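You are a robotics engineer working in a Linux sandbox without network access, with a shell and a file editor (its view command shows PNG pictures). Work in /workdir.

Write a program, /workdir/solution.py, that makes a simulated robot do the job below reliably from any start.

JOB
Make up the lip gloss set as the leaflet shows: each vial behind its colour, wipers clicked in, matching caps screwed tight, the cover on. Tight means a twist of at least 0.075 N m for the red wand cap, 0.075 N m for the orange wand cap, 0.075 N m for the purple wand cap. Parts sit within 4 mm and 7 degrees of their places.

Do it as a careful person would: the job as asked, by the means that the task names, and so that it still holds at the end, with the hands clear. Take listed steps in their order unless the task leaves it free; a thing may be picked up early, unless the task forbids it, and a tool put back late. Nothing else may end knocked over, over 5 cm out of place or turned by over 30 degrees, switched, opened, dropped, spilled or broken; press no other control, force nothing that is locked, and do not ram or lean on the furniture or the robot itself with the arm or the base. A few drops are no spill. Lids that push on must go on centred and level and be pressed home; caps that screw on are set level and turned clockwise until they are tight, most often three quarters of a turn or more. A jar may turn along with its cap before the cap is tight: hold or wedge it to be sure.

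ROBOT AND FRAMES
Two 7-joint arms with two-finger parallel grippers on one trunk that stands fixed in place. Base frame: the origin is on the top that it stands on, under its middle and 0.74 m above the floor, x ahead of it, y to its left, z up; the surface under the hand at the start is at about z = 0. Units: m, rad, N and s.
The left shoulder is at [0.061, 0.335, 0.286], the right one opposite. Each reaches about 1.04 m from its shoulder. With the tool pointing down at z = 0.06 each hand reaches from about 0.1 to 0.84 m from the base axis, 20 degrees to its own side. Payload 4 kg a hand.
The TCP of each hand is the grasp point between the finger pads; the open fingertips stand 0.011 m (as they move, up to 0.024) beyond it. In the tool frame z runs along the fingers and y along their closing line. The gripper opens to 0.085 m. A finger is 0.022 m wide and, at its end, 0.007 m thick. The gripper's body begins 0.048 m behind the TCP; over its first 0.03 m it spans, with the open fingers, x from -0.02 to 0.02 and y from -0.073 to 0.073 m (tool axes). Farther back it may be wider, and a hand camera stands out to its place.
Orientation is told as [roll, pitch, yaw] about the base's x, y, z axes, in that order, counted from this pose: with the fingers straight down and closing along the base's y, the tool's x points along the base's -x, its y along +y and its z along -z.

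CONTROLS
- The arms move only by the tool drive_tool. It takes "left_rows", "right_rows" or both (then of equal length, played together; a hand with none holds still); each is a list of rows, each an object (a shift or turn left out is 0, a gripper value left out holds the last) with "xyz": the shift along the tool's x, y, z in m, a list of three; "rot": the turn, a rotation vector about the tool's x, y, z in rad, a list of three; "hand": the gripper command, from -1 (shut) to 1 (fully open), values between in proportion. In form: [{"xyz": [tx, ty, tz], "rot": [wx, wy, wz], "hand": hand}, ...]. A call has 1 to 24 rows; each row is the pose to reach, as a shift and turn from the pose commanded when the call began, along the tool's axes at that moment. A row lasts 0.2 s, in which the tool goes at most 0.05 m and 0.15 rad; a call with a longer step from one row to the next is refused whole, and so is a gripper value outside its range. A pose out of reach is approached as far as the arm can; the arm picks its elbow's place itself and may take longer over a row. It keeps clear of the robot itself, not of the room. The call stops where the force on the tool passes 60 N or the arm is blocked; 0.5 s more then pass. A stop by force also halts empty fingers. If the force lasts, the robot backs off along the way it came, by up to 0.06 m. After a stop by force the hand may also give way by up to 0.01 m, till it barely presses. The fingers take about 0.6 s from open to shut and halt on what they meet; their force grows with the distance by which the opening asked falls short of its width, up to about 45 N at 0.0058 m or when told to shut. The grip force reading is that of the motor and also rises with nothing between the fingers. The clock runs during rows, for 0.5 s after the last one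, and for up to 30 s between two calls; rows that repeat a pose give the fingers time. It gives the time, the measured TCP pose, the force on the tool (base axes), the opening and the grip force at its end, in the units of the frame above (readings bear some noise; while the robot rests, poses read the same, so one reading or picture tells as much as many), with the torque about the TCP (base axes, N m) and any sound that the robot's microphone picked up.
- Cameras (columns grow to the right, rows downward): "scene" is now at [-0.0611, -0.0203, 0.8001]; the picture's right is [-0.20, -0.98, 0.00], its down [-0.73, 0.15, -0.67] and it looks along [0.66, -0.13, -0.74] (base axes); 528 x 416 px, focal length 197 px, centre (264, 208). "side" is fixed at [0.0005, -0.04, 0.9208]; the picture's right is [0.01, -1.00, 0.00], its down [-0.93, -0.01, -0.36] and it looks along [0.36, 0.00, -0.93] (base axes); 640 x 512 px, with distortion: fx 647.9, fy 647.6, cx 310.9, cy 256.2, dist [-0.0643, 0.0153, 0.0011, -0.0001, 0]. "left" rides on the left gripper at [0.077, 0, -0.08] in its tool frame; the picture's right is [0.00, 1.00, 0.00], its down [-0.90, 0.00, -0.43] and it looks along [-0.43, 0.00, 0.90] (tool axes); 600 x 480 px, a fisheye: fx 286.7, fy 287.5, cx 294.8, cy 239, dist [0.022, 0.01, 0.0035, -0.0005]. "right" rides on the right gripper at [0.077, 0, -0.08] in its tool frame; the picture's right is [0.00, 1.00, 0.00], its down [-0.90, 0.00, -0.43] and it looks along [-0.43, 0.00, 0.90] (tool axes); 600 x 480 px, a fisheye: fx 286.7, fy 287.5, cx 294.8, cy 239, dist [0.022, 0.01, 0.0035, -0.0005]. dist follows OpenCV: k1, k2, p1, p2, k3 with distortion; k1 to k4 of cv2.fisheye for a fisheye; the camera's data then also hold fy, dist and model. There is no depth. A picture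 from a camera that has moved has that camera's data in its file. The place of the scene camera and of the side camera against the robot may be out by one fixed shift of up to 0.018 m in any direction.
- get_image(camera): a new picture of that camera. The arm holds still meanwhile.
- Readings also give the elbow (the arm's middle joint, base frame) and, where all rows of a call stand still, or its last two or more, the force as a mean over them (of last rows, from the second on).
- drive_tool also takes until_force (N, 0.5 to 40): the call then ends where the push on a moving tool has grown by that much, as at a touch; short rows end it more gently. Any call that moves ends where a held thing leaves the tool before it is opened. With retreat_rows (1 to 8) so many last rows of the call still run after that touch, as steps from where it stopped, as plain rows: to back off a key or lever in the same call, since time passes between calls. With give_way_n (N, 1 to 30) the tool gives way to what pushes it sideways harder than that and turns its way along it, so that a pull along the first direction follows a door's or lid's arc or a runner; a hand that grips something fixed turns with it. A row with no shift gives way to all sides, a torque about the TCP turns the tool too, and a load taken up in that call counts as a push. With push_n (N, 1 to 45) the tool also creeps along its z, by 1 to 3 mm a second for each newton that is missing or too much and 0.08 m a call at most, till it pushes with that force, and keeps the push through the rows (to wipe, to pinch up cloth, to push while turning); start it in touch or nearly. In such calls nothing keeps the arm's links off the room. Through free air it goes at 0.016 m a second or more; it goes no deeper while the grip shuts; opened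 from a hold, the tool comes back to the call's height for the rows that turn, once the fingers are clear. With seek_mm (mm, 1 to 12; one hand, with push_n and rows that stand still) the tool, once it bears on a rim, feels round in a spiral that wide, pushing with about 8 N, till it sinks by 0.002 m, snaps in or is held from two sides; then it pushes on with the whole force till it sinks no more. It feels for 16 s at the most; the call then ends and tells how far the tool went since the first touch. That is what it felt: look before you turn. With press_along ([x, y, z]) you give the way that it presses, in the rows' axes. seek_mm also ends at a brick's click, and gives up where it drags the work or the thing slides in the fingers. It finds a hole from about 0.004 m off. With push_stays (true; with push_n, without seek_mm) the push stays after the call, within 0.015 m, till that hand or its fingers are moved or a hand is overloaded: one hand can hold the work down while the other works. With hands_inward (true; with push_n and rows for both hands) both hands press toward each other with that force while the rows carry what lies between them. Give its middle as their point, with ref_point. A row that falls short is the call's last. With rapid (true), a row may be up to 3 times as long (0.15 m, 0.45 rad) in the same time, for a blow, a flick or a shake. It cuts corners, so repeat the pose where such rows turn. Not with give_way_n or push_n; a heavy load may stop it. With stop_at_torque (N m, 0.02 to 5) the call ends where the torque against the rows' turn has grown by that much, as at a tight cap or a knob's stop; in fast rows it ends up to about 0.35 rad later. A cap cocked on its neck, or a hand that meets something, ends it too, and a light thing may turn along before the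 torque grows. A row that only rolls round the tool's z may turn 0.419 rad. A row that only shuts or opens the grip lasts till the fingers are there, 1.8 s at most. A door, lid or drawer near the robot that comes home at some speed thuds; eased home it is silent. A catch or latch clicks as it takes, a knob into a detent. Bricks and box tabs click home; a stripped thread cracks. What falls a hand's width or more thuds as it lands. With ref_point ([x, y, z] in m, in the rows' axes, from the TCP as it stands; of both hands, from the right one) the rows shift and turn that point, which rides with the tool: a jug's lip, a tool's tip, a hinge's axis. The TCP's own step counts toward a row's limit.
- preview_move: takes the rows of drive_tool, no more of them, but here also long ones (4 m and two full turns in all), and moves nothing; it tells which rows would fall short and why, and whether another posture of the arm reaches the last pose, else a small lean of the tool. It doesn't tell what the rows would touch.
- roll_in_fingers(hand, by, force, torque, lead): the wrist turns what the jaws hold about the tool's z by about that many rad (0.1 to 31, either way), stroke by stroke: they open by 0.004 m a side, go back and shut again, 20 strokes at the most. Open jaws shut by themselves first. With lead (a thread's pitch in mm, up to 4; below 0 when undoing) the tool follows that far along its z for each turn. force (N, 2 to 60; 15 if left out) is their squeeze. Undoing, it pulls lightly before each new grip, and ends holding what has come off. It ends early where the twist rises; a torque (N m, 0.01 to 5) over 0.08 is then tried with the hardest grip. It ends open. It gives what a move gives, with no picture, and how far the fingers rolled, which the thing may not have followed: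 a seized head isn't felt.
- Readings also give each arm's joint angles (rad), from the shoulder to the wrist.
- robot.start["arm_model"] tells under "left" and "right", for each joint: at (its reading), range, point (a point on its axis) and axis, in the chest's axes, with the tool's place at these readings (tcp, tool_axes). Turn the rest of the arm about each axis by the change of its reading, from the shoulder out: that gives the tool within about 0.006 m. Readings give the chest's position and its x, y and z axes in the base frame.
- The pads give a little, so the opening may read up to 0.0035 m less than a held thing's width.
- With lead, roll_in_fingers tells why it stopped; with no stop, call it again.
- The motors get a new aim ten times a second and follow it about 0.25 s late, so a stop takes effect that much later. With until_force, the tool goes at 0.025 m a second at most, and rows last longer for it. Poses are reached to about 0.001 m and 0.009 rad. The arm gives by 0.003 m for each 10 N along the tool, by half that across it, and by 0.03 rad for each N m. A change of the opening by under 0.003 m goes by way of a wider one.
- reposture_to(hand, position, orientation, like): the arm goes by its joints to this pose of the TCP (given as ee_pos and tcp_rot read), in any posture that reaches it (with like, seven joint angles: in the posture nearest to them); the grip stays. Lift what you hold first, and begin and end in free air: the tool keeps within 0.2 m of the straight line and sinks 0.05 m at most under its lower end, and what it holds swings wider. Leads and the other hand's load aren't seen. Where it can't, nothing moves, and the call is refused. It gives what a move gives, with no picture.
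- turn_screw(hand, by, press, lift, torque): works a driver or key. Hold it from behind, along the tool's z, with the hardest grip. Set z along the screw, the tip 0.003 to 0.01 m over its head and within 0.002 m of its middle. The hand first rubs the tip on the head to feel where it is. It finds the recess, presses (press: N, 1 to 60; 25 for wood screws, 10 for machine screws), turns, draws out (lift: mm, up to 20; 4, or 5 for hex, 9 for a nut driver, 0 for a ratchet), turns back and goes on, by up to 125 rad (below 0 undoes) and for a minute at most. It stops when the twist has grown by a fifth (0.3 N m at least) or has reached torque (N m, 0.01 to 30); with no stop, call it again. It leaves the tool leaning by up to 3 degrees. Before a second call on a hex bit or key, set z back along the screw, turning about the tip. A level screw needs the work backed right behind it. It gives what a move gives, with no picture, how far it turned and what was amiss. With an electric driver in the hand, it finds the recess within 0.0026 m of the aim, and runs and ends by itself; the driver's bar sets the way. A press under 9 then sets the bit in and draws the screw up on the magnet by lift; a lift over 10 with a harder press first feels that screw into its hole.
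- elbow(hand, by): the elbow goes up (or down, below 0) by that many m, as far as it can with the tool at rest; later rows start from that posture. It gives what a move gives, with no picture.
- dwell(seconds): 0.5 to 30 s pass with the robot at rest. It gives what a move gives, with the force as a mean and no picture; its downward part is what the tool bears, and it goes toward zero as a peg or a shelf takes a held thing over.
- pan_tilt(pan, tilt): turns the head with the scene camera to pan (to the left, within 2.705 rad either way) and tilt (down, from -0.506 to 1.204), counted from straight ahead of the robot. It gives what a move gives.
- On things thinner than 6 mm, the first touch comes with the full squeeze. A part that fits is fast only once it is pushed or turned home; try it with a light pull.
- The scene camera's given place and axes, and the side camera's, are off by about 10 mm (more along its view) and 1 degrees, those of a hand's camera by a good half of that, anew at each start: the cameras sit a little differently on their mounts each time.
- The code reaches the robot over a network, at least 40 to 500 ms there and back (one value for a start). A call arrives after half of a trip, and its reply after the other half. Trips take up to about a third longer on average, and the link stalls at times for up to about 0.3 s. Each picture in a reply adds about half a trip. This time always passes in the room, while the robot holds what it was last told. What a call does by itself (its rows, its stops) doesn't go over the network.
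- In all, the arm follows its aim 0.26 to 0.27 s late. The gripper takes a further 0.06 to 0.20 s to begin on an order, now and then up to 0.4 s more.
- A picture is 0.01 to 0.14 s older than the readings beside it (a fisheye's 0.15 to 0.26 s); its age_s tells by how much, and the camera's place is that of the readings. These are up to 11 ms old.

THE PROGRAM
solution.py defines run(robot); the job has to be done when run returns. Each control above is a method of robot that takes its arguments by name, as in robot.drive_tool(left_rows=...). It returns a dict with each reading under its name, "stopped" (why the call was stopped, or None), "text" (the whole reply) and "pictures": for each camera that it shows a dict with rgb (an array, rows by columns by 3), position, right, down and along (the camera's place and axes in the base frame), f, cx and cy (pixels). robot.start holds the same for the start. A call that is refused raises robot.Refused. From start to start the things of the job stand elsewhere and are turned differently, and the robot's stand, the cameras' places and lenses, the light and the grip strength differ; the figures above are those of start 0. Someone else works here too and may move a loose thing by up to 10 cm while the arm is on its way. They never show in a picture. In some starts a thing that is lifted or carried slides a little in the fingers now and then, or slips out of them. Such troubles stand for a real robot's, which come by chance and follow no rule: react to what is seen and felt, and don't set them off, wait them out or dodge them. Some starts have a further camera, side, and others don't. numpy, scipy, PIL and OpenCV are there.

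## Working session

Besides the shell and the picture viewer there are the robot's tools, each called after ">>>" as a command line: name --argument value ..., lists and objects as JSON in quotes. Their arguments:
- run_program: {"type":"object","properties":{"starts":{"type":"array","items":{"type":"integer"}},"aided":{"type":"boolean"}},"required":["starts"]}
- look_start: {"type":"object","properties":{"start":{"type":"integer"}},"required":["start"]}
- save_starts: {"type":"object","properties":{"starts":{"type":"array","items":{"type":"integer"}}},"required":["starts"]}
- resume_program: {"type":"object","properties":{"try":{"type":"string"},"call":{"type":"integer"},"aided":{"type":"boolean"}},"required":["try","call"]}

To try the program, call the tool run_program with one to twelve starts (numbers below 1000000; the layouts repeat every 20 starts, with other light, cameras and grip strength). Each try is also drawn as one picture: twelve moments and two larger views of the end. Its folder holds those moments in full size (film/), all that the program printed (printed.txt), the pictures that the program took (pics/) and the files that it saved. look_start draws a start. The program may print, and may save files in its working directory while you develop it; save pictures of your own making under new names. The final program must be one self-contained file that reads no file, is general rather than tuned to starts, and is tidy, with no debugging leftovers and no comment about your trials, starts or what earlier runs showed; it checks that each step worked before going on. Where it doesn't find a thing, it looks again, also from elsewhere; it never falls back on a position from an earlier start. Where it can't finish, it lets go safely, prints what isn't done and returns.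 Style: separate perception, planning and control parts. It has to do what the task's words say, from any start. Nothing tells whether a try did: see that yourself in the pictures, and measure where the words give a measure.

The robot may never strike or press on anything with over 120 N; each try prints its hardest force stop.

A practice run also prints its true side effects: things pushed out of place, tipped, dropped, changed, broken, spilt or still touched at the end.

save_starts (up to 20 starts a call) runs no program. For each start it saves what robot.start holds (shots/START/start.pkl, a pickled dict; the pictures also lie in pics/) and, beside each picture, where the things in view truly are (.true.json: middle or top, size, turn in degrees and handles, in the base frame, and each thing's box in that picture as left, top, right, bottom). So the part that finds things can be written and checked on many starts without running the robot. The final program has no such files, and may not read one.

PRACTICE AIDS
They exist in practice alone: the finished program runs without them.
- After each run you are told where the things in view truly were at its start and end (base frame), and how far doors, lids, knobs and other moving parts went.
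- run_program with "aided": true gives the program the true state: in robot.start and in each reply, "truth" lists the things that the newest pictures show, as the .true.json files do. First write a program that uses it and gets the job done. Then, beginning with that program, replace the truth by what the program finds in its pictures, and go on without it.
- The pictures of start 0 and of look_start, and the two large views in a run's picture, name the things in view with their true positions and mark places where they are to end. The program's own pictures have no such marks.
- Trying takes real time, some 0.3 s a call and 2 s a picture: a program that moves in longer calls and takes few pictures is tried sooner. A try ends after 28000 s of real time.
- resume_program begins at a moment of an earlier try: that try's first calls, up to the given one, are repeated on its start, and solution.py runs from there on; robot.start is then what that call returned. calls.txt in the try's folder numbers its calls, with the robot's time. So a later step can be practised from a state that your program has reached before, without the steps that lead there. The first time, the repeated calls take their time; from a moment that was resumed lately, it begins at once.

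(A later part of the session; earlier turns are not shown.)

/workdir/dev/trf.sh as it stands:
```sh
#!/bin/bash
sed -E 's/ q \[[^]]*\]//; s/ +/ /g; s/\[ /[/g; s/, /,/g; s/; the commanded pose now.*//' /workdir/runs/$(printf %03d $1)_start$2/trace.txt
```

>>> run_program --starts '[98,100,101,104,105,106,107,111,114,119,122,123]'

```text
start 98: the program ran to its end; ended at 1136 s after 437 calls; force stops 0; side effects: none; picture: runs/040_start98/film.png
truly, at the start (base frame, m): gloss stand middle [0.284, 0.022, 0.015], turned -116.0 degrees; red gloss vial middle [0.343, 0.282, 0.044], turned -24.0 degrees; orange gloss vial middle [0.345, 0.236, 0.044], turned -99.0 degrees; purple gloss vial middle [0.363, 0.345, 0.044], turned -99.0 degrees; clear cover middle [0.355, -0.255, 0.058], turned -97.0 degrees; white wiper middle [0.291, 0.339, 0.017], turned 62.0 degrees; red wand cap middle [0.255, -0.298, 0.055], turned -97.0 degrees; white wiper middle [0.282, 0.303, 0.017], turned -99.0 degrees; orange wand cap middle [0.267, -0.189, 0.055], turned -97.0 degrees; white wiper middle [0.273, 0.248, 0.017], turned -99.0 degrees; purple wand cap middle [0.261, -0.244, 0.055], turned -97.0 degrees; gloss set leaflet middle [0.554, -0.014, 0.133], turned -87.0 degrees; wand board middle [0.306, -0.249, 0.032], turned -97.0 degrees; vial board middle [0.32, 0.296, 0.009], turned -99.0 degrees
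truly, at the end (base frame, m): gloss stand middle [0.284, 0.022, 0.015], turned -116.0 degrees; red gloss vial middle [0.303, 0.059, 0.048], turned -116.0 degrees; orange gloss vial middle [0.284, 0.022, 0.048], turned 154.0 degrees; purple gloss vial middle [0.266, -0.016, 0.048], turned 152.0 degrees; clear cover middle [0.285, 0.022, 0.061], turned -116.0 degrees; white wiper middle [0.266, -0.016, 0.078], turned 26.0 degrees; red wand cap middle [0.303, 0.059, 0.063], turned 173.0 degrees; white wiper middle [0.284, 0.022, 0.078], turned -125.0 degrees; orange wand cap middle [0.284, 0.022, 0.063], turned -67.0 degrees; white wiper middle [0.303, 0.059, 0.078], turned -161.0 degrees; purple wand cap middle [0.266, -0.016, 0.063], turned -69.0 degrees; vial board middle [0.32, 0.297, 0.009], turned -100.0 degrees; wand board middle [0.306, -0.249, 0.032], turned -97.0 degrees
The set is made up.

start 100: the program ran to its end; ended at 1211 s after 477 calls; force stops 0; side effects: none; picture: runs/040_start100/film.png
truly, at the start (base frame, m): gloss stand middle [0.431, 0.026, 0.015], turned 143.0 degrees; red gloss vial middle [0.429, 0.255, 0.044], turned -86.0 degrees; orange gloss vial middle [0.433, 0.2, 0.044], turned -86.0 degrees; purple gloss vial middle [0.425, 0.31, 0.044], turned -86.0 degrees; clear cover middle [0.409, -0.249, 0.058], turned -116.0 degrees; white wiper middle [0.344, 0.305, 0.017], turned 153.0 degrees; red wand cap middle [0.3, -0.257, 0.055], turned -116.0 degrees; white wiper middle [0.348, 0.245, 0.017], turned -131.0 degrees; orange wand cap middle [0.338, -0.135, 0.054], turned -26.0 degrees; white wiper middle [0.356, 0.206, 0.017], turned -143.0 degrees; purple wand cap middle [0.324, -0.207, 0.055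], turned -116.0 degrees; wand board middle [0.364, -0.227, 0.032], turned -116.0 degrees; gloss set leaflet middle [0.618, 0.02, 0.133], turned -90.0 degrees; vial board middle [0.394, 0.252, 0.009], turned -86.0 degrees; pearl knob middle [0.56, -0.037, 0.678], turned -90.0 degrees; pearl knob middle [0.56, -0.087, 0.678], turned -90.0 degrees
truly, at the end (base frame, m): gloss stand middle [0.432, 0.027, 0.015], turned 139.0 degrees; red gloss vial middle [0.463, -0.001, 0.048], turned -42.0 degrees; orange gloss vial middle [0.432, 0.027, 0.048], turned -133.0 degrees; purple gloss vial middle [0.4, 0.055, 0.048], turned -133.0 degrees; clear cover middle [0.431, 0.027, 0.061], turned -41.0 degrees; white wiper middle [0.4, 0.055, 0.078], turned 94.0 degrees; red wand cap middle [0.463, -0.001, 0.063], turned 180.0 degrees; white wiper middle [0.432, 0.027, 0.078], turned 169.0 degrees; orange wand cap middle [0.432, 0.027, 0.063], turned -90.0 degrees; white wiper middle [0.463, -0.001, 0.078], turned -115.0 degrees; purple wand cap middle [0.4, 0.055, 0.063], turned -28.0 degrees; vial board middle [0.394, 0.252, 0.009], turned -86.0 degrees; wand board middle [0.364, -0.227, 0.032], turned -116.0 degrees
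Trying again: the wiper slipped out of the fingers
Trying again: the wiper slipped out of the fingers
Trying again: the cover slipped out of the fingers
The set is made up.

start 101: the program ran to its end; ended at 1082 s after 418 calls; force stops 0; side effects: none; picture: runs/040_start101/film.png
truly, at the start (base frame, m): gloss stand middle [0.34, 0.09, 0.015], turned 168.0 degrees; red gloss vial middle [0.349, 0.367, 0.044], turned -101.0 degrees; orange gloss vial middle [0.356, 0.318, 0.044], turned -74.0 degrees; purple gloss vial middle [0.36, 0.421, 0.044], turned -101.0 degrees; clear cover middle [0.363, -0.109, 0.058], turned -86.0 degrees; white wiper middle [0.288, 0.435, 0.017], turned -101.0 degrees; red wand cap middle [0.272, -0.171, 0.055], turned -86.0 degrees; white wiper middle [0.293, 0.39, 0.017], turned 151.0 degrees; orange wand cap middle [0.264, -0.061, 0.055], turned -86.0 degrees; white wiper middle [0.265, 0.337, 0.017], turned -111.0 degrees; purple wand cap middle [0.268, -0.116, 0.055], turned -86.0 degrees; gloss set leaflet middle [0.539, 0.09, 0.133], turned -90.0 degrees; wand board middle [0.313, -0.113, 0.032], turned -86.0 degrees; vial board middle [0.315, 0.373, 0.009], turned -101.0 degrees
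truly, at the end (base frame, m): gloss stand middle [0.34, 0.089, 0.015], turned 166.0 degrees; red gloss vial middle [0.381, 0.079, 0.048], turned 75.0 degrees; orange gloss vial middle [0.34, 0.089, 0.048], turned -106.0 degrees; purple gloss vial middle [0.3, 0.099, 0.048], turned -106.0 degrees; clear cover middle [0.341, 0.089, 0.061], turned 166.0 degrees; white wiper middle [0.34, 0.089, 0.078], turned -140.0 degrees; red wand cap middle [0.381, 0.079, 0.063], turned -119.0 degrees; white wiper middle [0.3, 0.099, 0.078], turned 124.0 degrees; orange wand cap middle [0.34, 0.089, 0.063], turned -149.0 degrees; white wiper middle [0.381, 0.079, 0.078], turned 130.0 degrees; purple wand cap middle [0.3, 0.099, 0.063], turned -149.0 degrees; vial board middle [0.315, 0.374, 0.009], turned -101.0 degrees; wand board middle [0.313, -0.113, 0.032], turned -86.0 degrees; gloss set leaflet middle [0.539, 0.09, 0.133], turned -90.0 degrees
The set is made up.

start 104: the program ran to its end; ended at 1266 s after 466 calls; force stops 0; side effects: none; picture: runs/040_start104/film.png
truly, at the start (base frame, m): gloss stand middle [0.112, 0.013, 0.015], turned 78.0 degrees; red gloss vial middle [0.353, 0.271, 0.044], turned 100.0 degrees; orange gloss vial middle [0.372, 0.232, 0.044], turned -78.0 degrees; purple gloss vial middle [0.339, 0.344, 0.044], turned -160.0 degrees; clear cover middle [0.362, -0.219, 0.058], turned -114.0 degrees; white wiper middle [0.277, 0.324, 0.017], turned -78.0 degrees; red wand cap middle [0.253, -0.231, 0.055], turned -114.0 degrees; white wiper middle [0.289, 0.27, 0.017], turned -78.0 degrees; orange wand cap middle [0.297, -0.13, 0.055], turned -114.0 degrees; white wiper middle [0.301, 0.216, 0.017], turned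 -78.0 degrees; purple wand cap middle [0.275, -0.181, 0.055], turned -114.0 degrees; gloss set leaflet middle [0.564, 0.044, 0.133], turned -90.0 degrees; wand board middle [0.316, -0.199, 0.032], turned -114.0 degrees; vial board middle [0.326, 0.278, 0.009], turned -78.0 degrees; pearl knob middle [0.51, -0.037, 0.678], turned -90.0 degrees; post board middle [0.565, 0.008, 0.671], turned -90.0 degrees
truly, at the end (base frame, m): gloss stand middle [0.161, 0.02, 0.015], turned 75.0 degrees; red gloss vial middle [0.151, -0.021, 0.048], turned 74.0 degrees; orange gloss vial middle [0.161, 0.02, 0.048], turned 163.0 degrees; purple gloss vial middle [0.172, 0.06, 0.048], turned 73.0 degrees; clear cover middle [0.161, 0.019, 0.061], turned -105.0 degrees; white wiper middle [0.172, 0.06, 0.078], turned -166.0 degrees; red wand cap middle [0.151, -0.021, 0.063], turned -88.0 degrees; white wiper middle [0.151, -0.021, 0.078], turned -137.0 degrees; orange wand cap middle [0.161, 0.02, 0.063], turned -87.0 degrees; white wiper middle [0.161, 0.02, 0.078], turned -164.0 degrees; purple wand cap middle [0.172, 0.06, 0.063], turned -87.0 degrees; vial board middle [0.326, 0.278, 0.009], turned -78.0 degrees; wand board middle [0.316, -0.199, 0.032], turned -114.0 degrees
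The set is made up.

start 105: the program ran to its end; ended at 1111 s after 432 calls; force stops 0; side effects: none; picture: runs/040_start105/film.png
truly, at the start (base frame, m): gloss stand middle [0.296, 0.172, 0.015], turned 150.0 degrees; red gloss vial middle [0.381, 0.376, 0.044], turned -76.0 degrees; orange gloss vial middle [0.395, 0.323, 0.044], turned -76.0 degrees; purple gloss vial middle [0.367, 0.429, 0.044], turned -76.0 degrees; clear cover middle [0.449, -0.144, 0.058], turned -100.0 degrees; white wiper middle [0.283, 0.4, 0.017], turned 32.0 degrees; red wand cap middle [0.346, -0.182, 0.055], turned -100.0 degrees; white wiper middle [0.31, 0.358, 0.017], turned -76.0 degrees; orange wand cap middle [0.364, -0.074, 0.055], turned -100.0 degrees; white wiper middle [0.324, 0.305, 0.017], turned -76.0 degrees; purple wand cap middle [0.355, -0.128, 0.055], turned -100.0 degrees; gloss set leaflet middle [0.618, 0.12, 0.133], turned -90.0 degrees; wand board middle [0.399, -0.136, 0.032], turned -100.0 degrees; vial board middle [0.347, 0.367, 0.009], turned -76.0 degrees
truly, at the end (base frame, m): gloss stand middle [0.296, 0.172, 0.015], turned 148.0 degrees; red gloss vial middle [0.332, 0.15, 0.048], turned -33.0 degrees; orange gloss vial middle [0.296, 0.172, 0.048], turned -124.0 degrees; purple gloss vial middle [0.261, 0.194, 0.048], turned -124.0 degrees; clear cover middle [0.297, 0.172, 0.061], turned -32.0 degrees; white wiper middle [0.261, 0.194, 0.078], turned -29.0 degrees; red wand cap middle [0.332, 0.15, 0.063], turned -133.0 degrees; white wiper middle [0.296, 0.172, 0.078], turned -104.0 degrees; orange wand cap middle [0.296, 0.172, 0.063], turned -133.0 degrees; white wiper middle [0.332, 0.15, 0.078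], turned -100.0 degrees; purple wand cap middle [0.261, 0.194, 0.063], turned -133.0 degrees; vial board middle [0.346, 0.367, 0.009], turned -76.0 degrees; wand board middle [0.399, -0.136, 0.032], turned -100.0 degrees; gloss set leaflet middle [0.618, 0.12, 0.133], turned -90.0 degrees
The set is made up.

start 106: the program ran to its end; ended at 1208 s after 442 calls; force stops 0; side effects: none; picture: runs/040_start106/film.png
truly, at the start (base frame, m): gloss stand middle [0.188, -0.051, 0.015], turned 35.0 degrees; red gloss vial middle [0.299, 0.208, 0.044], turned -107.0 degrees; orange gloss vial middle [0.282, 0.155, 0.044], turned -107.0 degrees; purple gloss vial middle [0.315, 0.261, 0.044], turned -107.0 degrees; clear cover middle [0.357, -0.316, 0.058], turned -161.0 degrees; white wiper middle [0.257, 0.285, 0.017], turned 58.0 degrees; red wand cap middle [0.252, -0.353, 0.055], turned -90.0 degrees; white wiper middle [0.229, 0.229, 0.017], turned -107.0 degrees; orange wand cap middle [0.252, -0.243, 0.055], turned -90.0 degrees; white wiper middle [0.203, 0.161, 0.017], turned 68.0 degrees; purple wand cap middle [0.252, -0.298, 0.055], turned -90.0 degrees; gloss set leaflet middle [0.501, -0.023, 0.133], turned -91.0 degrees; wand board middle [0.297, -0.298, 0.032], turned -90.0 degrees; vial board middle [0.265, 0.218, 0.009], turned -107.0 degrees
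truly, at the end (base frame, m): gloss stand middle [0.189, -0.051, 0.015], turned 30.0 degrees; red gloss vial middle [0.153, -0.073, 0.048], turned -60.0 degrees; orange gloss vial middle [0.189, -0.052, 0.048], turned 119.0 degrees; purple gloss vial middle [0.226, -0.031, 0.048], turned 118.0 degrees; clear cover middle [0.189, -0.051, 0.061], turned -150.0 degrees; white wiper middle [0.226, -0.031, 0.078], turned -103.0 degrees; red wand cap middle [0.153, -0.073, 0.063], turned -35.0 degrees; white wiper middle [0.189, -0.052, 0.078], turned -49.0 degrees; orange wand cap middle [0.189, -0.052, 0.063], turned -94.0 degrees; white wiper middle [0.153, -0.073, 0.078], turned 64.0 degrees; purple wand cap middle [0.226, -0.031, 0.063], turned -65.0 degrees; wand board middle [0.297, -0.298, 0.032], turned -90.0 degrees; vial board middle [0.265, 0.218, 0.009], turned -107.0 degrees; gloss set leaflet middle [0.501, -0.023, 0.133], turned -91.0 degrees
The set is made up.

start 107: the program ran to its end; ended at 1268 s after 426 calls; force stops 0; side effects: none; picture: runs/040_start107/film.png
truly, at the start (base frame, m): gloss stand middle [0.257, 0.11, 0.015], turned 0.0 degrees; red gloss vial middle [0.368, 0.344, 0.044], turned -105.0 degrees; orange gloss vial middle [0.339, 0.31, 0.044], turned 89.0 degrees; purple gloss vial middle [0.369, 0.402, 0.044], turned 177.0 degrees; clear cover middle [0.383, -0.181, 0.058], turned -107.0 degrees; white wiper middle [0.316, 0.408, 0.017], turned 101.0 degrees; red wand cap middle [0.276, -0.205, 0.055], turned -107.0 degrees; white wiper middle [0.297, 0.363, 0.017], turned -105.0 degrees; orange wand cap middle [0.309, -0.1, 0.055], turned -107.0 degrees; white wiper middle [0.284, 0.326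, 0.017], turned 119.0 degrees; purple wand cap middle [0.314, -0.144, 0.054], turned -58.0 degrees; gloss set leaflet middle [0.568, 0.12, 0.133], turned -90.0 degrees; vial board middle [0.334, 0.353, 0.009], turned -105.0 degrees; wand board middle [0.335, -0.166, 0.032], turned -107.0 degrees
truly, at the end (base frame, m): gloss stand middle [0.257, 0.11, 0.015], turned -2.0 degrees; red gloss vial middle [0.215, 0.111, 0.048], turned 87.0 degrees; orange gloss vial middle [0.257, 0.11, 0.048], turned 87.0 degrees; purple gloss vial middle [0.299, 0.108, 0.048], turned 176.0 degrees; clear cover middle [0.257, 0.11, 0.061], turned 178.0 degrees; white wiper middle [0.299, 0.108, 0.078], turned 124.0 degrees; red wand cap middle [0.215, 0.111, 0.063], turned -111.0 degrees; white wiper middle [0.257, 0.11, 0.078], turned -111.0 degrees; orange wand cap middle [0.257, 0.11, 0.063], turned -140.0 degrees; white wiper middle [0.215, 0.111, 0.078], turned 57.0 degrees; purple wand cap middle [0.299, 0.108, 0.063], turned -31.0 degrees; vial board middle [0.334, 0.353, 0.009], turned -105.0 degrees; wand board middle [0.335, -0.166, 0.032], turned -107.0 degrees; gloss set leaflet middle [0.568, 0.12, 0.133], turned -90.0 degrees
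The set is made up.

start 111: the program ran to its end; ended at 1198 s after 419 calls; force stops 0; side effects: none; picture: runs/040_start111/film.png
truly, at the start (base frame, m): gloss stand middle [0.306, 0.02, 0.015], turned 134.0 degrees; red gloss vial middle [0.338, 0.277, 0.044], turned -118.0 degrees; orange gloss vial middle [0.325, 0.238, 0.044], turned -104.0 degrees; purple gloss vial middle [0.351, 0.345, 0.044], turned -104.0 degrees; clear cover middle [0.328, -0.212, 0.058], turned -84.0 degrees; white wiper middle [0.28, 0.362, 0.017], turned -104.0 degrees; red wand cap middle [0.24, -0.277, 0.055], turned -84.0 degrees; white wiper middle [0.267, 0.309, 0.017], turned -104.0 degrees; orange wand cap middle [0.228, -0.167, 0.055], turned -84.0 degrees; white wiper middle [0.254, 0.255, 0.017], turned -104.0 degrees; purple wand cap middle [0.234, -0.222, 0.055], turned -84.0 degrees; gloss set leaflet middle [0.545, 0.093, 0.133], turned -88.0 degrees; wand board middle [0.279, -0.217, 0.032], turned -84.0 degrees; vial board middle [0.304, 0.3, 0.009], turned -104.0 degrees
truly, at the end (base frame, m): gloss stand middle [0.307, 0.02, 0.015], turned 133.0 degrees; red gloss vial middle [0.335, -0.01, 0.048], turned 131.0 degrees; orange gloss vial middle [0.307, 0.02, 0.048], turned -139.0 degrees; purple gloss vial middle [0.278, 0.051, 0.048], turned -139.0 degrees; clear cover middle [0.307, 0.021, 0.061], turned -47.0 degrees; white wiper middle [0.278, 0.051, 0.078], turned -173.0 degrees; red wand cap middle [0.335, -0.01, 0.063], turned 3.0 degrees; white wiper middle [0.307, 0.02, 0.078], turned -171.0 degrees; orange wand cap middle [0.307, 0.02, 0.063], turned 4.0 degrees; white wiper middle [0.335, -0.01, 0.078], turned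 -69.0 degrees; purple wand cap middle [0.278, 0.051, 0.063], turned 4.0 degrees; vial board middle [0.304, 0.3, 0.009], turned -104.0 degrees; wand board middle [0.279, -0.217, 0.032], turned -84.0 degrees; gloss set leaflet middle [0.545, 0.093, 0.133], turned -88.0 degrees
The set is made up.

start 114: the program ran to its end; ended at 1167 s after 451 calls; force stops 0; side effects: none; picture: runs/040_start114/film.png
truly, at the start (base frame, m): gloss stand middle [0.255, 0.105, 0.015], turned -146.0 degrees; red gloss vial middle [0.251, 0.37, 0.044], turned -78.0 degrees; orange gloss vial middle [0.277, 0.33, 0.044], turned 172.0 degrees; purple gloss vial middle [0.24, 0.424, 0.044], turned -78.0 degrees; clear cover middle [0.26, -0.123, 0.058], turned -102.0 degrees; white wiper middle [0.168, 0.409, 0.017], turned -78.0 degrees; red wand cap middle [0.155, -0.157, 0.055], turned -102.0 degrees; white wiper middle [0.18, 0.355, 0.017], turned -78.0 degrees; orange wand cap middle [0.178, -0.05, 0.055], turned -102.0 degrees; white wiper middle [0.191, 0.301, 0.017], turned -78.0 degrees; purple wand cap middle [0.167, -0.103, 0.055], turned -102.0 degrees; gloss set leaflet middle [0.443, 0.13, 0.133], turned -91.0 degrees; wand board middle [0.211, -0.113, 0.032], turned -102.0 degrees; vial board middle [0.217, 0.363, 0.009], turned -78.0 degrees
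truly, at the end (base frame, m): gloss stand middle [0.255, 0.104, 0.015], turned -147.0 degrees; red gloss vial middle [0.29, 0.127, 0.048], turned 32.0 degrees; orange gloss vial middle [0.255, 0.104, 0.048], turned -59.0 degrees; purple gloss vial middle [0.22, 0.081, 0.048], turned -59.0 degrees; clear cover middle [0.256, 0.104, 0.061], turned -147.0 degrees; white wiper middle [0.22, 0.081, 0.078], turned -81.0 degrees; red wand cap middle [0.29, 0.127, 0.063], turned -12.0 degrees; white wiper middle [0.255, 0.104, 0.078], turned -153.0 degrees; orange wand cap middle [0.255, 0.104, 0.063], turned -135.0 degrees; white wiper middle [0.29, 0.127, 0.078], turned -144.0 degrees; purple wand cap middle [0.22, 0.081, 0.063], turned -134.0 degrees; vial board middle [0.218, 0.364, 0.009], turned -78.0 degrees; gloss set leaflet middle [0.443, 0.13, 0.133], turned -91.0 degrees; wand board middle [0.211, -0.113, 0.032], turned -102.0 degrees
The set is made up.

start 119: the program ran to its end; ended at 1275 s after 436 calls; force stops 0; side effects: none; picture: runs/040_start119/film.png
truly, at the start (base frame, m): gloss stand middle [0.27, 0.061, 0.015], turned -149.0 degrees; red gloss vial middle [0.319, 0.259, 0.044], turned -82.0 degrees; orange gloss vial middle [0.326, 0.204, 0.044], turned -82.0 degrees; purple gloss vial middle [0.311, 0.313, 0.044], turned -82.0 degrees; clear cover middle [0.328, -0.218, 0.058], turned -101.0 degrees; white wiper middle [0.239, 0.303, 0.017], turned -82.0 degrees; red wand cap middle [0.21, -0.23, 0.054], turned -14.0 degrees; white wiper middle [0.246, 0.249, 0.017], turned -82.0 degrees; orange wand cap middle [0.246, -0.145, 0.055], turned -101.0 degrees; white wiper middle [0.254, 0.194, 0.017], turned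 -82.0 degrees; purple wand cap middle [0.217, -0.188, 0.054], turned -95.0 degrees; gloss set leaflet middle [0.512, -0.009, 0.133], turned -92.0 degrees; wand board middle [0.279, -0.208, 0.032], turned -101.0 degrees; vial board middle [0.284, 0.254, 0.009], turned -82.0 degrees
truly, at the end (base frame, m): gloss stand middle [0.269, 0.061, 0.015], turned -150.0 degrees; red gloss vial middle [0.306, 0.082, 0.048], turned 29.0 degrees; orange gloss vial middle [0.269, 0.061, 0.048], turned -61.0 degrees; purple gloss vial middle [0.233, 0.04, 0.048], turned -62.0 degrees; clear cover middle [0.27, 0.061, 0.061], turned -150.0 degrees; white wiper middle [0.233, 0.04, 0.078], turned 163.0 degrees; red wand cap middle [0.306, 0.082, 0.063], turned 104.0 degrees; white wiper middle [0.269, 0.061, 0.078], turned -23.0 degrees; orange wand cap middle [0.269, 0.061, 0.063], turned -108.0 degrees; white wiper middle [0.306, 0.082, 0.078], turned -57.0 degrees; purple wand cap middle [0.233, 0.04, 0.063], turned -98.0 degrees; vial board middle [0.284, 0.254, 0.009], turned -82.0 degrees; wand board middle [0.279, -0.208, 0.032], turned -101.0 degrees
Trying again: the red vial slipped out of the fingers
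The set is made up.

start 122: the program ran to its end; ended at 1378 s after 514 calls; force stops 0; side effects: none; picture: runs/040_start122/film.png
truly, at the start (base frame, m): gloss stand middle [0.209, 0.256, 0.015], turned -68.0 degrees; red gloss vial middle [0.42, 0.232, 0.044], turned -88.0 degrees; orange gloss vial middle [0.421, 0.177, 0.044], turned -88.0 degrees; purple gloss vial middle [0.418, 0.287, 0.044], turned -88.0 degrees; clear cover middle [0.372, -0.257, 0.058], turned -82.0 degrees; white wiper middle [0.345, 0.285, 0.017], turned -88.0 degrees; red wand cap middle [0.285, -0.324, 0.055], turned -82.0 degrees; white wiper middle [0.347, 0.23, 0.017], turned -88.0 degrees; orange wand cap middle [0.288, -0.199, 0.054], turned 179.0 degrees; white wiper middle [0.348, 0.175, 0.017], turned -88.0 degrees; purple wand cap middle [0.301, -0.281, 0.054], turned 22.0 degrees; wand board middle [0.323, -0.264, 0.032], turned -82.0 degrees; gloss set leaflet middle [0.611, 0.037, 0.133], turned -93.0 degrees; vial board middle [0.385, 0.231, 0.009], turned -88.0 degrees
truly, at the end (base frame, m): gloss stand middle [0.241, 0.161, 0.015], turned -98.0 degrees; red gloss vial middle [0.246, 0.202, 0.048], turned -100.0 degrees; orange gloss vial middle [0.241, 0.161, 0.048], turned -99.0 degrees; purple gloss vial middle [0.235, 0.119, 0.048], turned 170.0 degrees; clear cover middle [0.24, 0.161, 0.061], turned -98.0 degrees; white wiper middle [0.235, 0.119, 0.078], turned 174.0 degrees; red wand cap middle [0.246, 0.202, 0.063], turned -171.0 degrees; white wiper middle [0.241, 0.161, 0.078], turned 171.0 degrees; orange wand cap middle [0.241, 0.161, 0.063], turned -152.0 degrees; white wiper middle [0.246, 0.202, 0.078],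 turned -147.0 degrees; purple wand cap middle [0.235, 0.119, 0.063], turned 77.0 degrees; wand board middle [0.323, -0.264, 0.032], turned -82.0 degrees; vial board middle [0.385, 0.231, 0.009], turned -88.0 degrees
Trying again: the red vial slipped out of the fingers
Trying again: the cover slipped out of the fingers
The set is made up.

start 123: the program ran to its end; ended at 1375 s after 473 calls; force stops 0; side effects: none; picture: runs/040_start123/film.png
truly, at the start (base frame, m): gloss stand middle [0.166, 0.36, 0.015], turned -73.0 degrees; red gloss vial middle [0.368, 0.425, 0.044], turned -83.0 degrees; orange gloss vial middle [0.375, 0.37, 0.044], turned -83.0 degrees; purple gloss vial middle [0.362, 0.479, 0.044], turned -83.0 degrees; clear cover middle [0.363, -0.069, 0.058], turned 55.0 degrees; white wiper middle [0.289, 0.47, 0.017], turned -83.0 degrees; red wand cap middle [0.277, -0.152, 0.055], turned -72.0 degrees; white wiper middle [0.318, 0.398, 0.017], turned -169.0 degrees; orange wand cap middle [0.26, -0.035, 0.054], turned 24.0 degrees; white wiper middle [0.317, 0.353, 0.017], turned -141.0 degrees; purple wand cap middle [0.26, -0.1, 0.055], turned -72.0 degrees; gloss set leaflet middle [0.556, 0.168, 0.133], turned -93.0 degrees; wand board middle [0.302, -0.086, 0.032], turned -72.0 degrees; vial board middle [0.334, 0.42, 0.009], turned -83.0 degrees
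truly, at the end (base frame, m): gloss stand middle [0.281, 0.2, 0.015], turned -78.0 degrees; red gloss vial middle [0.272, 0.241, 0.048], turned -169.0 degrees; orange gloss vial middle [0.281, 0.2, 0.048], turned -169.0 degrees; purple gloss vial middle [0.29, 0.159, 0.048], turned -169.0 degrees; clear cover middle [0.281, 0.2, 0.061], turned 102.0 degrees; white wiper middle [0.281, 0.2, 0.078], turned 129.0 degrees; red wand cap middle [0.272, 0.241, 0.063], turned -18.0 degrees; white wiper middle [0.272, 0.241, 0.078], turned 132.0 degrees; orange wand cap middle [0.281, 0.2, 0.063], turned 49.0 degrees; white wiper middle [0.29, 0.159, 0.078], turned 134.0 degrees; purple wand cap middle [0.29, 0.159, 0.063], turned -16.0 degrees; vial board middle [0.334, 0.42, 0.009], turned -83.0 degrees; gloss set leaflet middle [0.556, 0.168, 0.133], turned -93.0 degrees; wand board middle [0.302, -0.086, 0.032], turned -72.0 degrees
Trying again: the wiper is no longer where it was
The set is made up.
```

```bash
cd /workdir; ls runs/040_start100; ls runs/040_start100/film; head -c 1500 runs/040_start100/calls.txt; echo ...; grep -n -i "roll_in\|torque\|click\|snap" runs/040_start100/calls.txt | cut -c1-260 | head -20; cat dev/ck.sh; grep -n "def tighten" -A32 solution.py; grep -n "def spin" -A14 solution.py | tail -16
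```

```text
calls.txt
film
film.png
pics
printed.txt
solution.py
00_0s.png
01_30s.png
02_77s.png
03_160s.png
04_208s.png
05_273s.png
06_339s.png
07_428s.png
08_531s.png
09_793s.png
10_989s.png
11_1211s.png
1 2.2 s reposture_to
2 11.1 s reposture_to
3 13.2 s reposture_to
4 18.4 s reposture_to
5 18.5 s get_image
6 22.1 s reposture_to
7 22.2 s get_image
8 24.6 s reposture_to
9 24.6 s get_image
10 26.6 s reposture_to
11 26.7 s get_image
12 30.4 s reposture_to
13 30.4 s get_image
14 32.8 s reposture_to
15 32.9 s get_image
16 39.1 s reposture_to
17 39.2 s get_image
18 42.8 s reposture_to
19 42.9 s get_image
20 45.3 s reposture_to
21 45.4 s get_image
22 47.4 s reposture_to
23 47.4 s get_image
24 51.1 s reposture_to
25 51.1 s get_image
26 53.5 s reposture_to
27 53.6 s get_image
28 77.5 s reposture_to
29 77.6 s get_image
30 82.3 s reposture_to
31 82.4 s get_image
32 86.4 s reposture_to
33 86.5 s get_image
34 91.6 s reposture_to
35 91.7 s get_image
36 96.5 s reposture_to
37 96.5 s get_image
38 106.6 s reposture_to
39 110.2 s reposture_to
40 110.3 s get_image
41 115.5 s reposture_to
42 115.6 s get_image
43 118.7 s reposture_to
44 118.8 s get_image
45 123.2 s reposture_to
46 123.2 s get_image
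47 127.6 s reposture_to
48 127.7 s get_image
49 160.1 s reposture_to
50 160.2 s get_image
51 167.2 s reposture_to
52 167.3 s get_image
53 173.3 s reposture_to
54 174.5 s drive_tool
55 176.7 s drive_tool
56 176.8 s get_image
57 180.6 s drive_tool
58 181.6 s drive_tool
59 183.6 s drive_tool
60 186.0 s drive_tool
61 190.6 s reposture_to
62 194.6 s drive_tool
63 194.7 s get_image
64 200.1 s drive_tool
65 201.1 s drive_tool
66 202.1 s drive_tool
67 203.1 s drive_tool
68 204.2 s drive_tool
69 208.4 s drive_...
315:315 793.2 s roll_in_fingers
365:365 939.6 s roll_in_fingers
412:412 1082.9 s roll_in_fingers
#!/bin/bash
for d in /workdir/runs/$(printf %03d $1)_start*; do s=${d##*start}; echo -n "$s snaps $(./trf.sh $1 $s | grep -c snap) crack $(./trf.sh $1 $s | grep -ci crack) thud $(./trf.sh $1 $s | grep -ci thud) gropes $(grep -c grope $d/trace.txt) twists: "; ./trf.sh $1 $s | grep -E ">twist" | sed -E 's/.* T \[[^,]*,[^,]*,([^]]*)\].*/\1/' | awk '{a+=$1; if(NR%6==0){if(a/6>0.109)printf "%.3f ", a/6; a=0}}'; echo; done
2037:    def tighten(self, width):
2038-        """Turn a cap on in small steps, bearing down so that the stand stays put.  The grip slips
2039-        before the thread is harmed.  Returns whether the cap is tight."""
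2040-        if self.squeeze(width, TIGHTENING_GRIP):
2041-            for _ in range(16):
2042-                self.drive([self.aim @ turn(z=0.022)] * 2, push_n=8)
2043-                if self.reading("ft_torque")[2] > 0.8 * TIGHT_TWIST and self.twist(6) > TIGHT_TWIST:
2044-                    return True
2045-        return False
2046-
2047-
2048-# ======================================================================================
2049-# The job
2050-# ======================================================================================
2051-
2052-ATTEMPTS = 8
2053-SWEEP = ((0.33, 0.36, 3.1), (0.30, 0.20, 2.9), (0.27, 0.04, 2.6), (0.25, 0.04, 1.6), (0.31, 0.20, 1.6))
2054-SEARCH_SPOTS = lattice(np.arange(0.10, 0.63, 0.13), np.arange(-0.52, 0.66, 0.13), [0.02])
2055-HOVER = 0.014
2056-LIFT = 0.02
2057-PRESS_OPENING = 0.004
2058-SCREW_OPENING = 0.032
2059-
2060-
2061-class Worker:
2062-    """Moves the arms about, looks at things, takes them up and sets them down."""
2063-
2064-    def __init__(self, robot):
2065-        self.link = Link(robot)
2066-        self.arms = [Arm(self.link, side) for side in SIDES]
2067-        self.scene = Scene()
2068-        self.planner = Planner(self.scene, self.arms)
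2069-        self.active = self.arms[0]
--
2030:    def spin(self, angle):
2031-        """Spin a cap along its thread until it binds or comes off.  Returns by how much it was turned."""
2032-        reply = self.link.call("roll_in_fingers", hand=self.side, by=float(angle), force=15.0, torque=0.1,
2033-                               lead=float(np.copysign(2.0, angle)))
2034-        self.aim = self.pose
2035-        return reply["fingers rolled"]
2036-
2037-    def tighten(self, width):
2038-        """Turn a cap on in small steps, bearing down so that the stand stays put.  The grip slips
2039-        before the thread is harmed.  Returns whether the cap is tight."""
2040-        if self.squeeze(width, TIGHTENING_GRIP):
2041-            for _ in range(16):
2042-                self.drive([self.aim @ turn(z=0.022)] * 2, push_n=8)
2043-                if self.reading("ft_torque")[2] > 0.8 * TIGHT_TWIST and self.twist(6) > TIGHT_TWIST:
2044-                    return True
```

View /workdir/runs/040_start100/film.png

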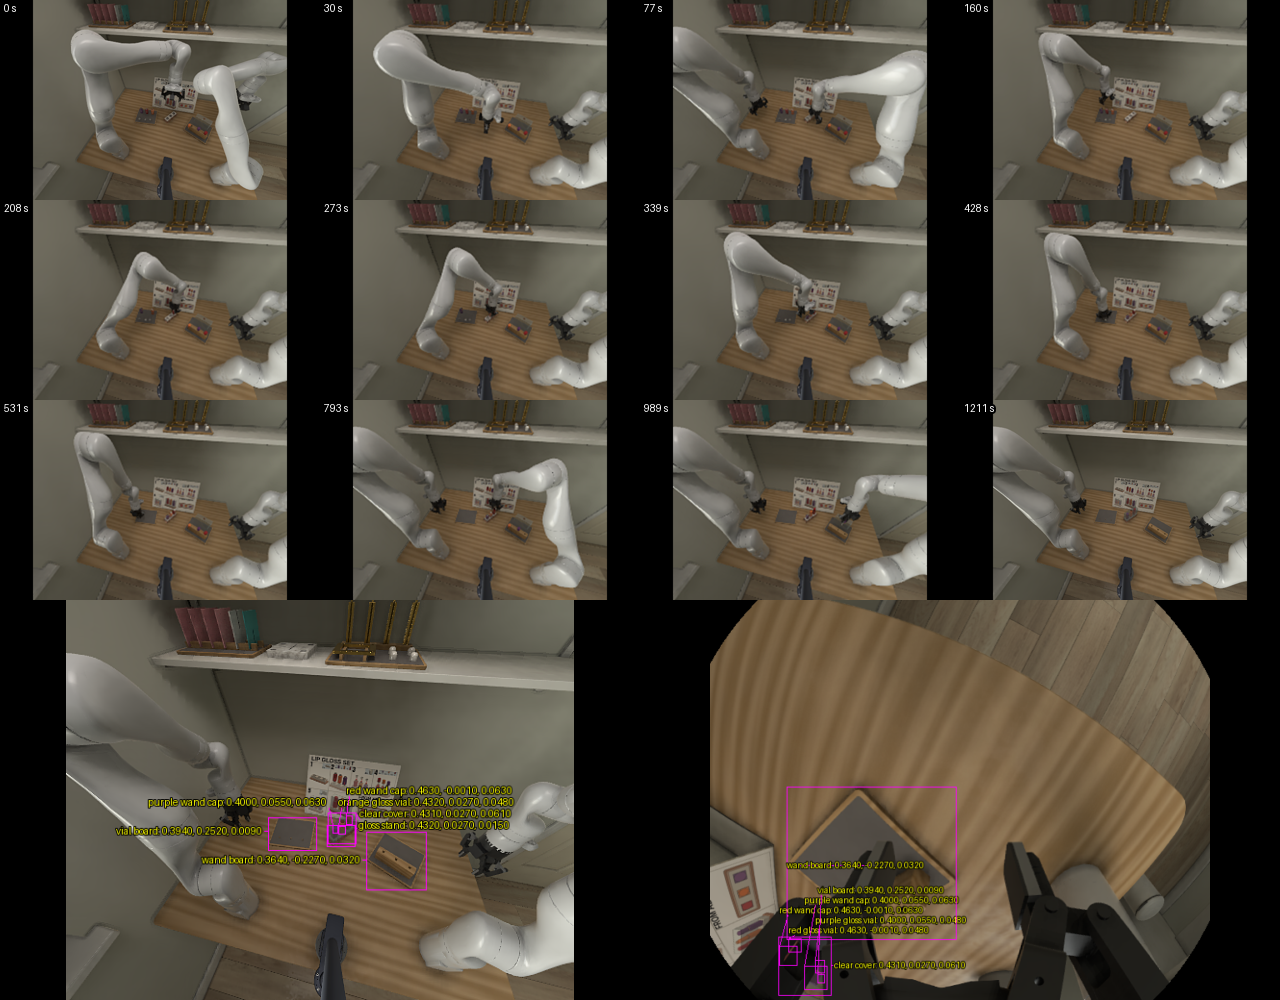

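```bash
cd /workdir; grep -n "TIGHT_TWIST =" solution.py; grep -n "def cover_model" -A22 solution.py; ls runs/040_start100/pics | tail -4; cat runs/040_start100/pics/$(ls runs/040_start100/pics | grep json | tail -1) | head -c 600; cmp solution.py runs/040_start100/solution.py && echo same
```

```text
1809:TIGHT_TWIST = 0.11
693:def cover_model():
694-    box, top = block(*COVER_HALF, 0, COVER_HEIGHT), loop(rectangle(*COVER_HALF, COVER_HEIGHT), "any")
695-    badge = loop(circle(BADGE_RADIUS, COVER_HEIGHT, 90), "any")
696-    standing = Shape((0, 0, COVER_HEIGHT), (top, badge), ((box.corners(), "any"),))
697-    bare = Shape((0, 0, COVER_HEIGHT / 2), (badge,), ((box.corners(), "cool"),), clear=True)
698-    return Model("cover", standing, [box], 2, freedom(height=0.01, tip=0.02), bare, levels=(0.001, BOARD_TOP + 0.001),
699-                 least_support=0.58, tumbles=(turn(y=np.pi / 2), turn(y=np.pi), turn(x=np.pi / 2)))
700-
701-
702-def stand_model():
703-    sockets = [loop(rectangle(SOCKET_HALF, SOCKET_HALF, STAND_TOP, x)[::-1], "light") for x in SOCKETS]
704-    plinth = loop(rectangle(*PLINTH_HALF, PLINTH_TOP), "any")
705-    shape = Shape((0, 0, STAND_TOP), (loop(rectangle(*STAND_HALF, STAND_TOP), "grey"), *sockets, plinth))
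706-    boxes = [block(*STAND_HALF, 0, STAND_TOP), block(*PLINTH_HALF, 0, PLINTH_TOP)]
707-    return Model("stand", shape, boxes, 2, freedom(), shape, least_support=0.55)
708-
709-
710-def board_model(felt_half, *fittings):
711-    shape = Shape((0, 0, BOARD_TOP), (loop(rectangle(*felt_half, BOARD_TOP), "grey"),))
712-    boxes = [block(*np.add(felt_half, BOARD_RIM), 0, BOARD_TOP), *fittings]
713-    return Model("board", shape, boxes, 2, freedom(), least_support=0.35)
714-
715-
520_right.json
520_right.png
523_right.json
523_right.png
{"position": [0.4708, 0.0533, 0.2263], "right": [0.8649, -0.502, -0.0027], "down": [-0.4529, -0.7827, 0.427], "along": [-0.2165, -0.368, -0.9042], "f": 286.7, "cx": 294.8, "cy": 239.0, "fy": 287.5, "dist": [0.022, 0.01, 0.0035, -0.0005], "model": "fisheye", "age_s": 0.193}same
```

```bash
cd /workdir; python3 - <<'E'
import glob,json,numpy as np,cv2
ends={98:(0.284,0.022),100:(0.432,0.027),101:(0.34,0.089),104:(0.161,0.02),105:(0.296,0.172),106:(0.189,-0.051),107:(0.257,0.11),111:(0.307,0.02),114:(0.255,0.104),119:(0.269,0.061),122:(0.241,0.161),123:(0.281,0.2)}
tiles=[]
for s,(x,y) in ends.items():
    fs=sorted(glob.glob(f'runs/040_start{s}/pics/*.png'))[-2:]
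    for f in fs:
        j=json.load(open(f[:-4]+'.json')); im=cv2.imread(f)
        d=np.array([x,y,0.055])-j['position']; c=np.array([d@j['right'],d@j['down'],d@j['along']])
        r=np.hypot(*c[:2]); th=np.arctan2(r,c[2]); u=j['cx']+j['f']*th*c[0]/r; v=j['cy']+j['f']*th*c[1]/r
        t=cv2.getRectSubPix(im,(260,260),(float(u),float(v)))
        cv2.putText(t,str(s),(4,18),0,0.6,(0,255,255),2); tiles.append(t)
rows=[np.hstack(tiles[i:i+6]) for i in range(0,24,6)]
cv2.imwrite('view/end040.png',np.vstack(rows))
E
```

```text
(no output)
```

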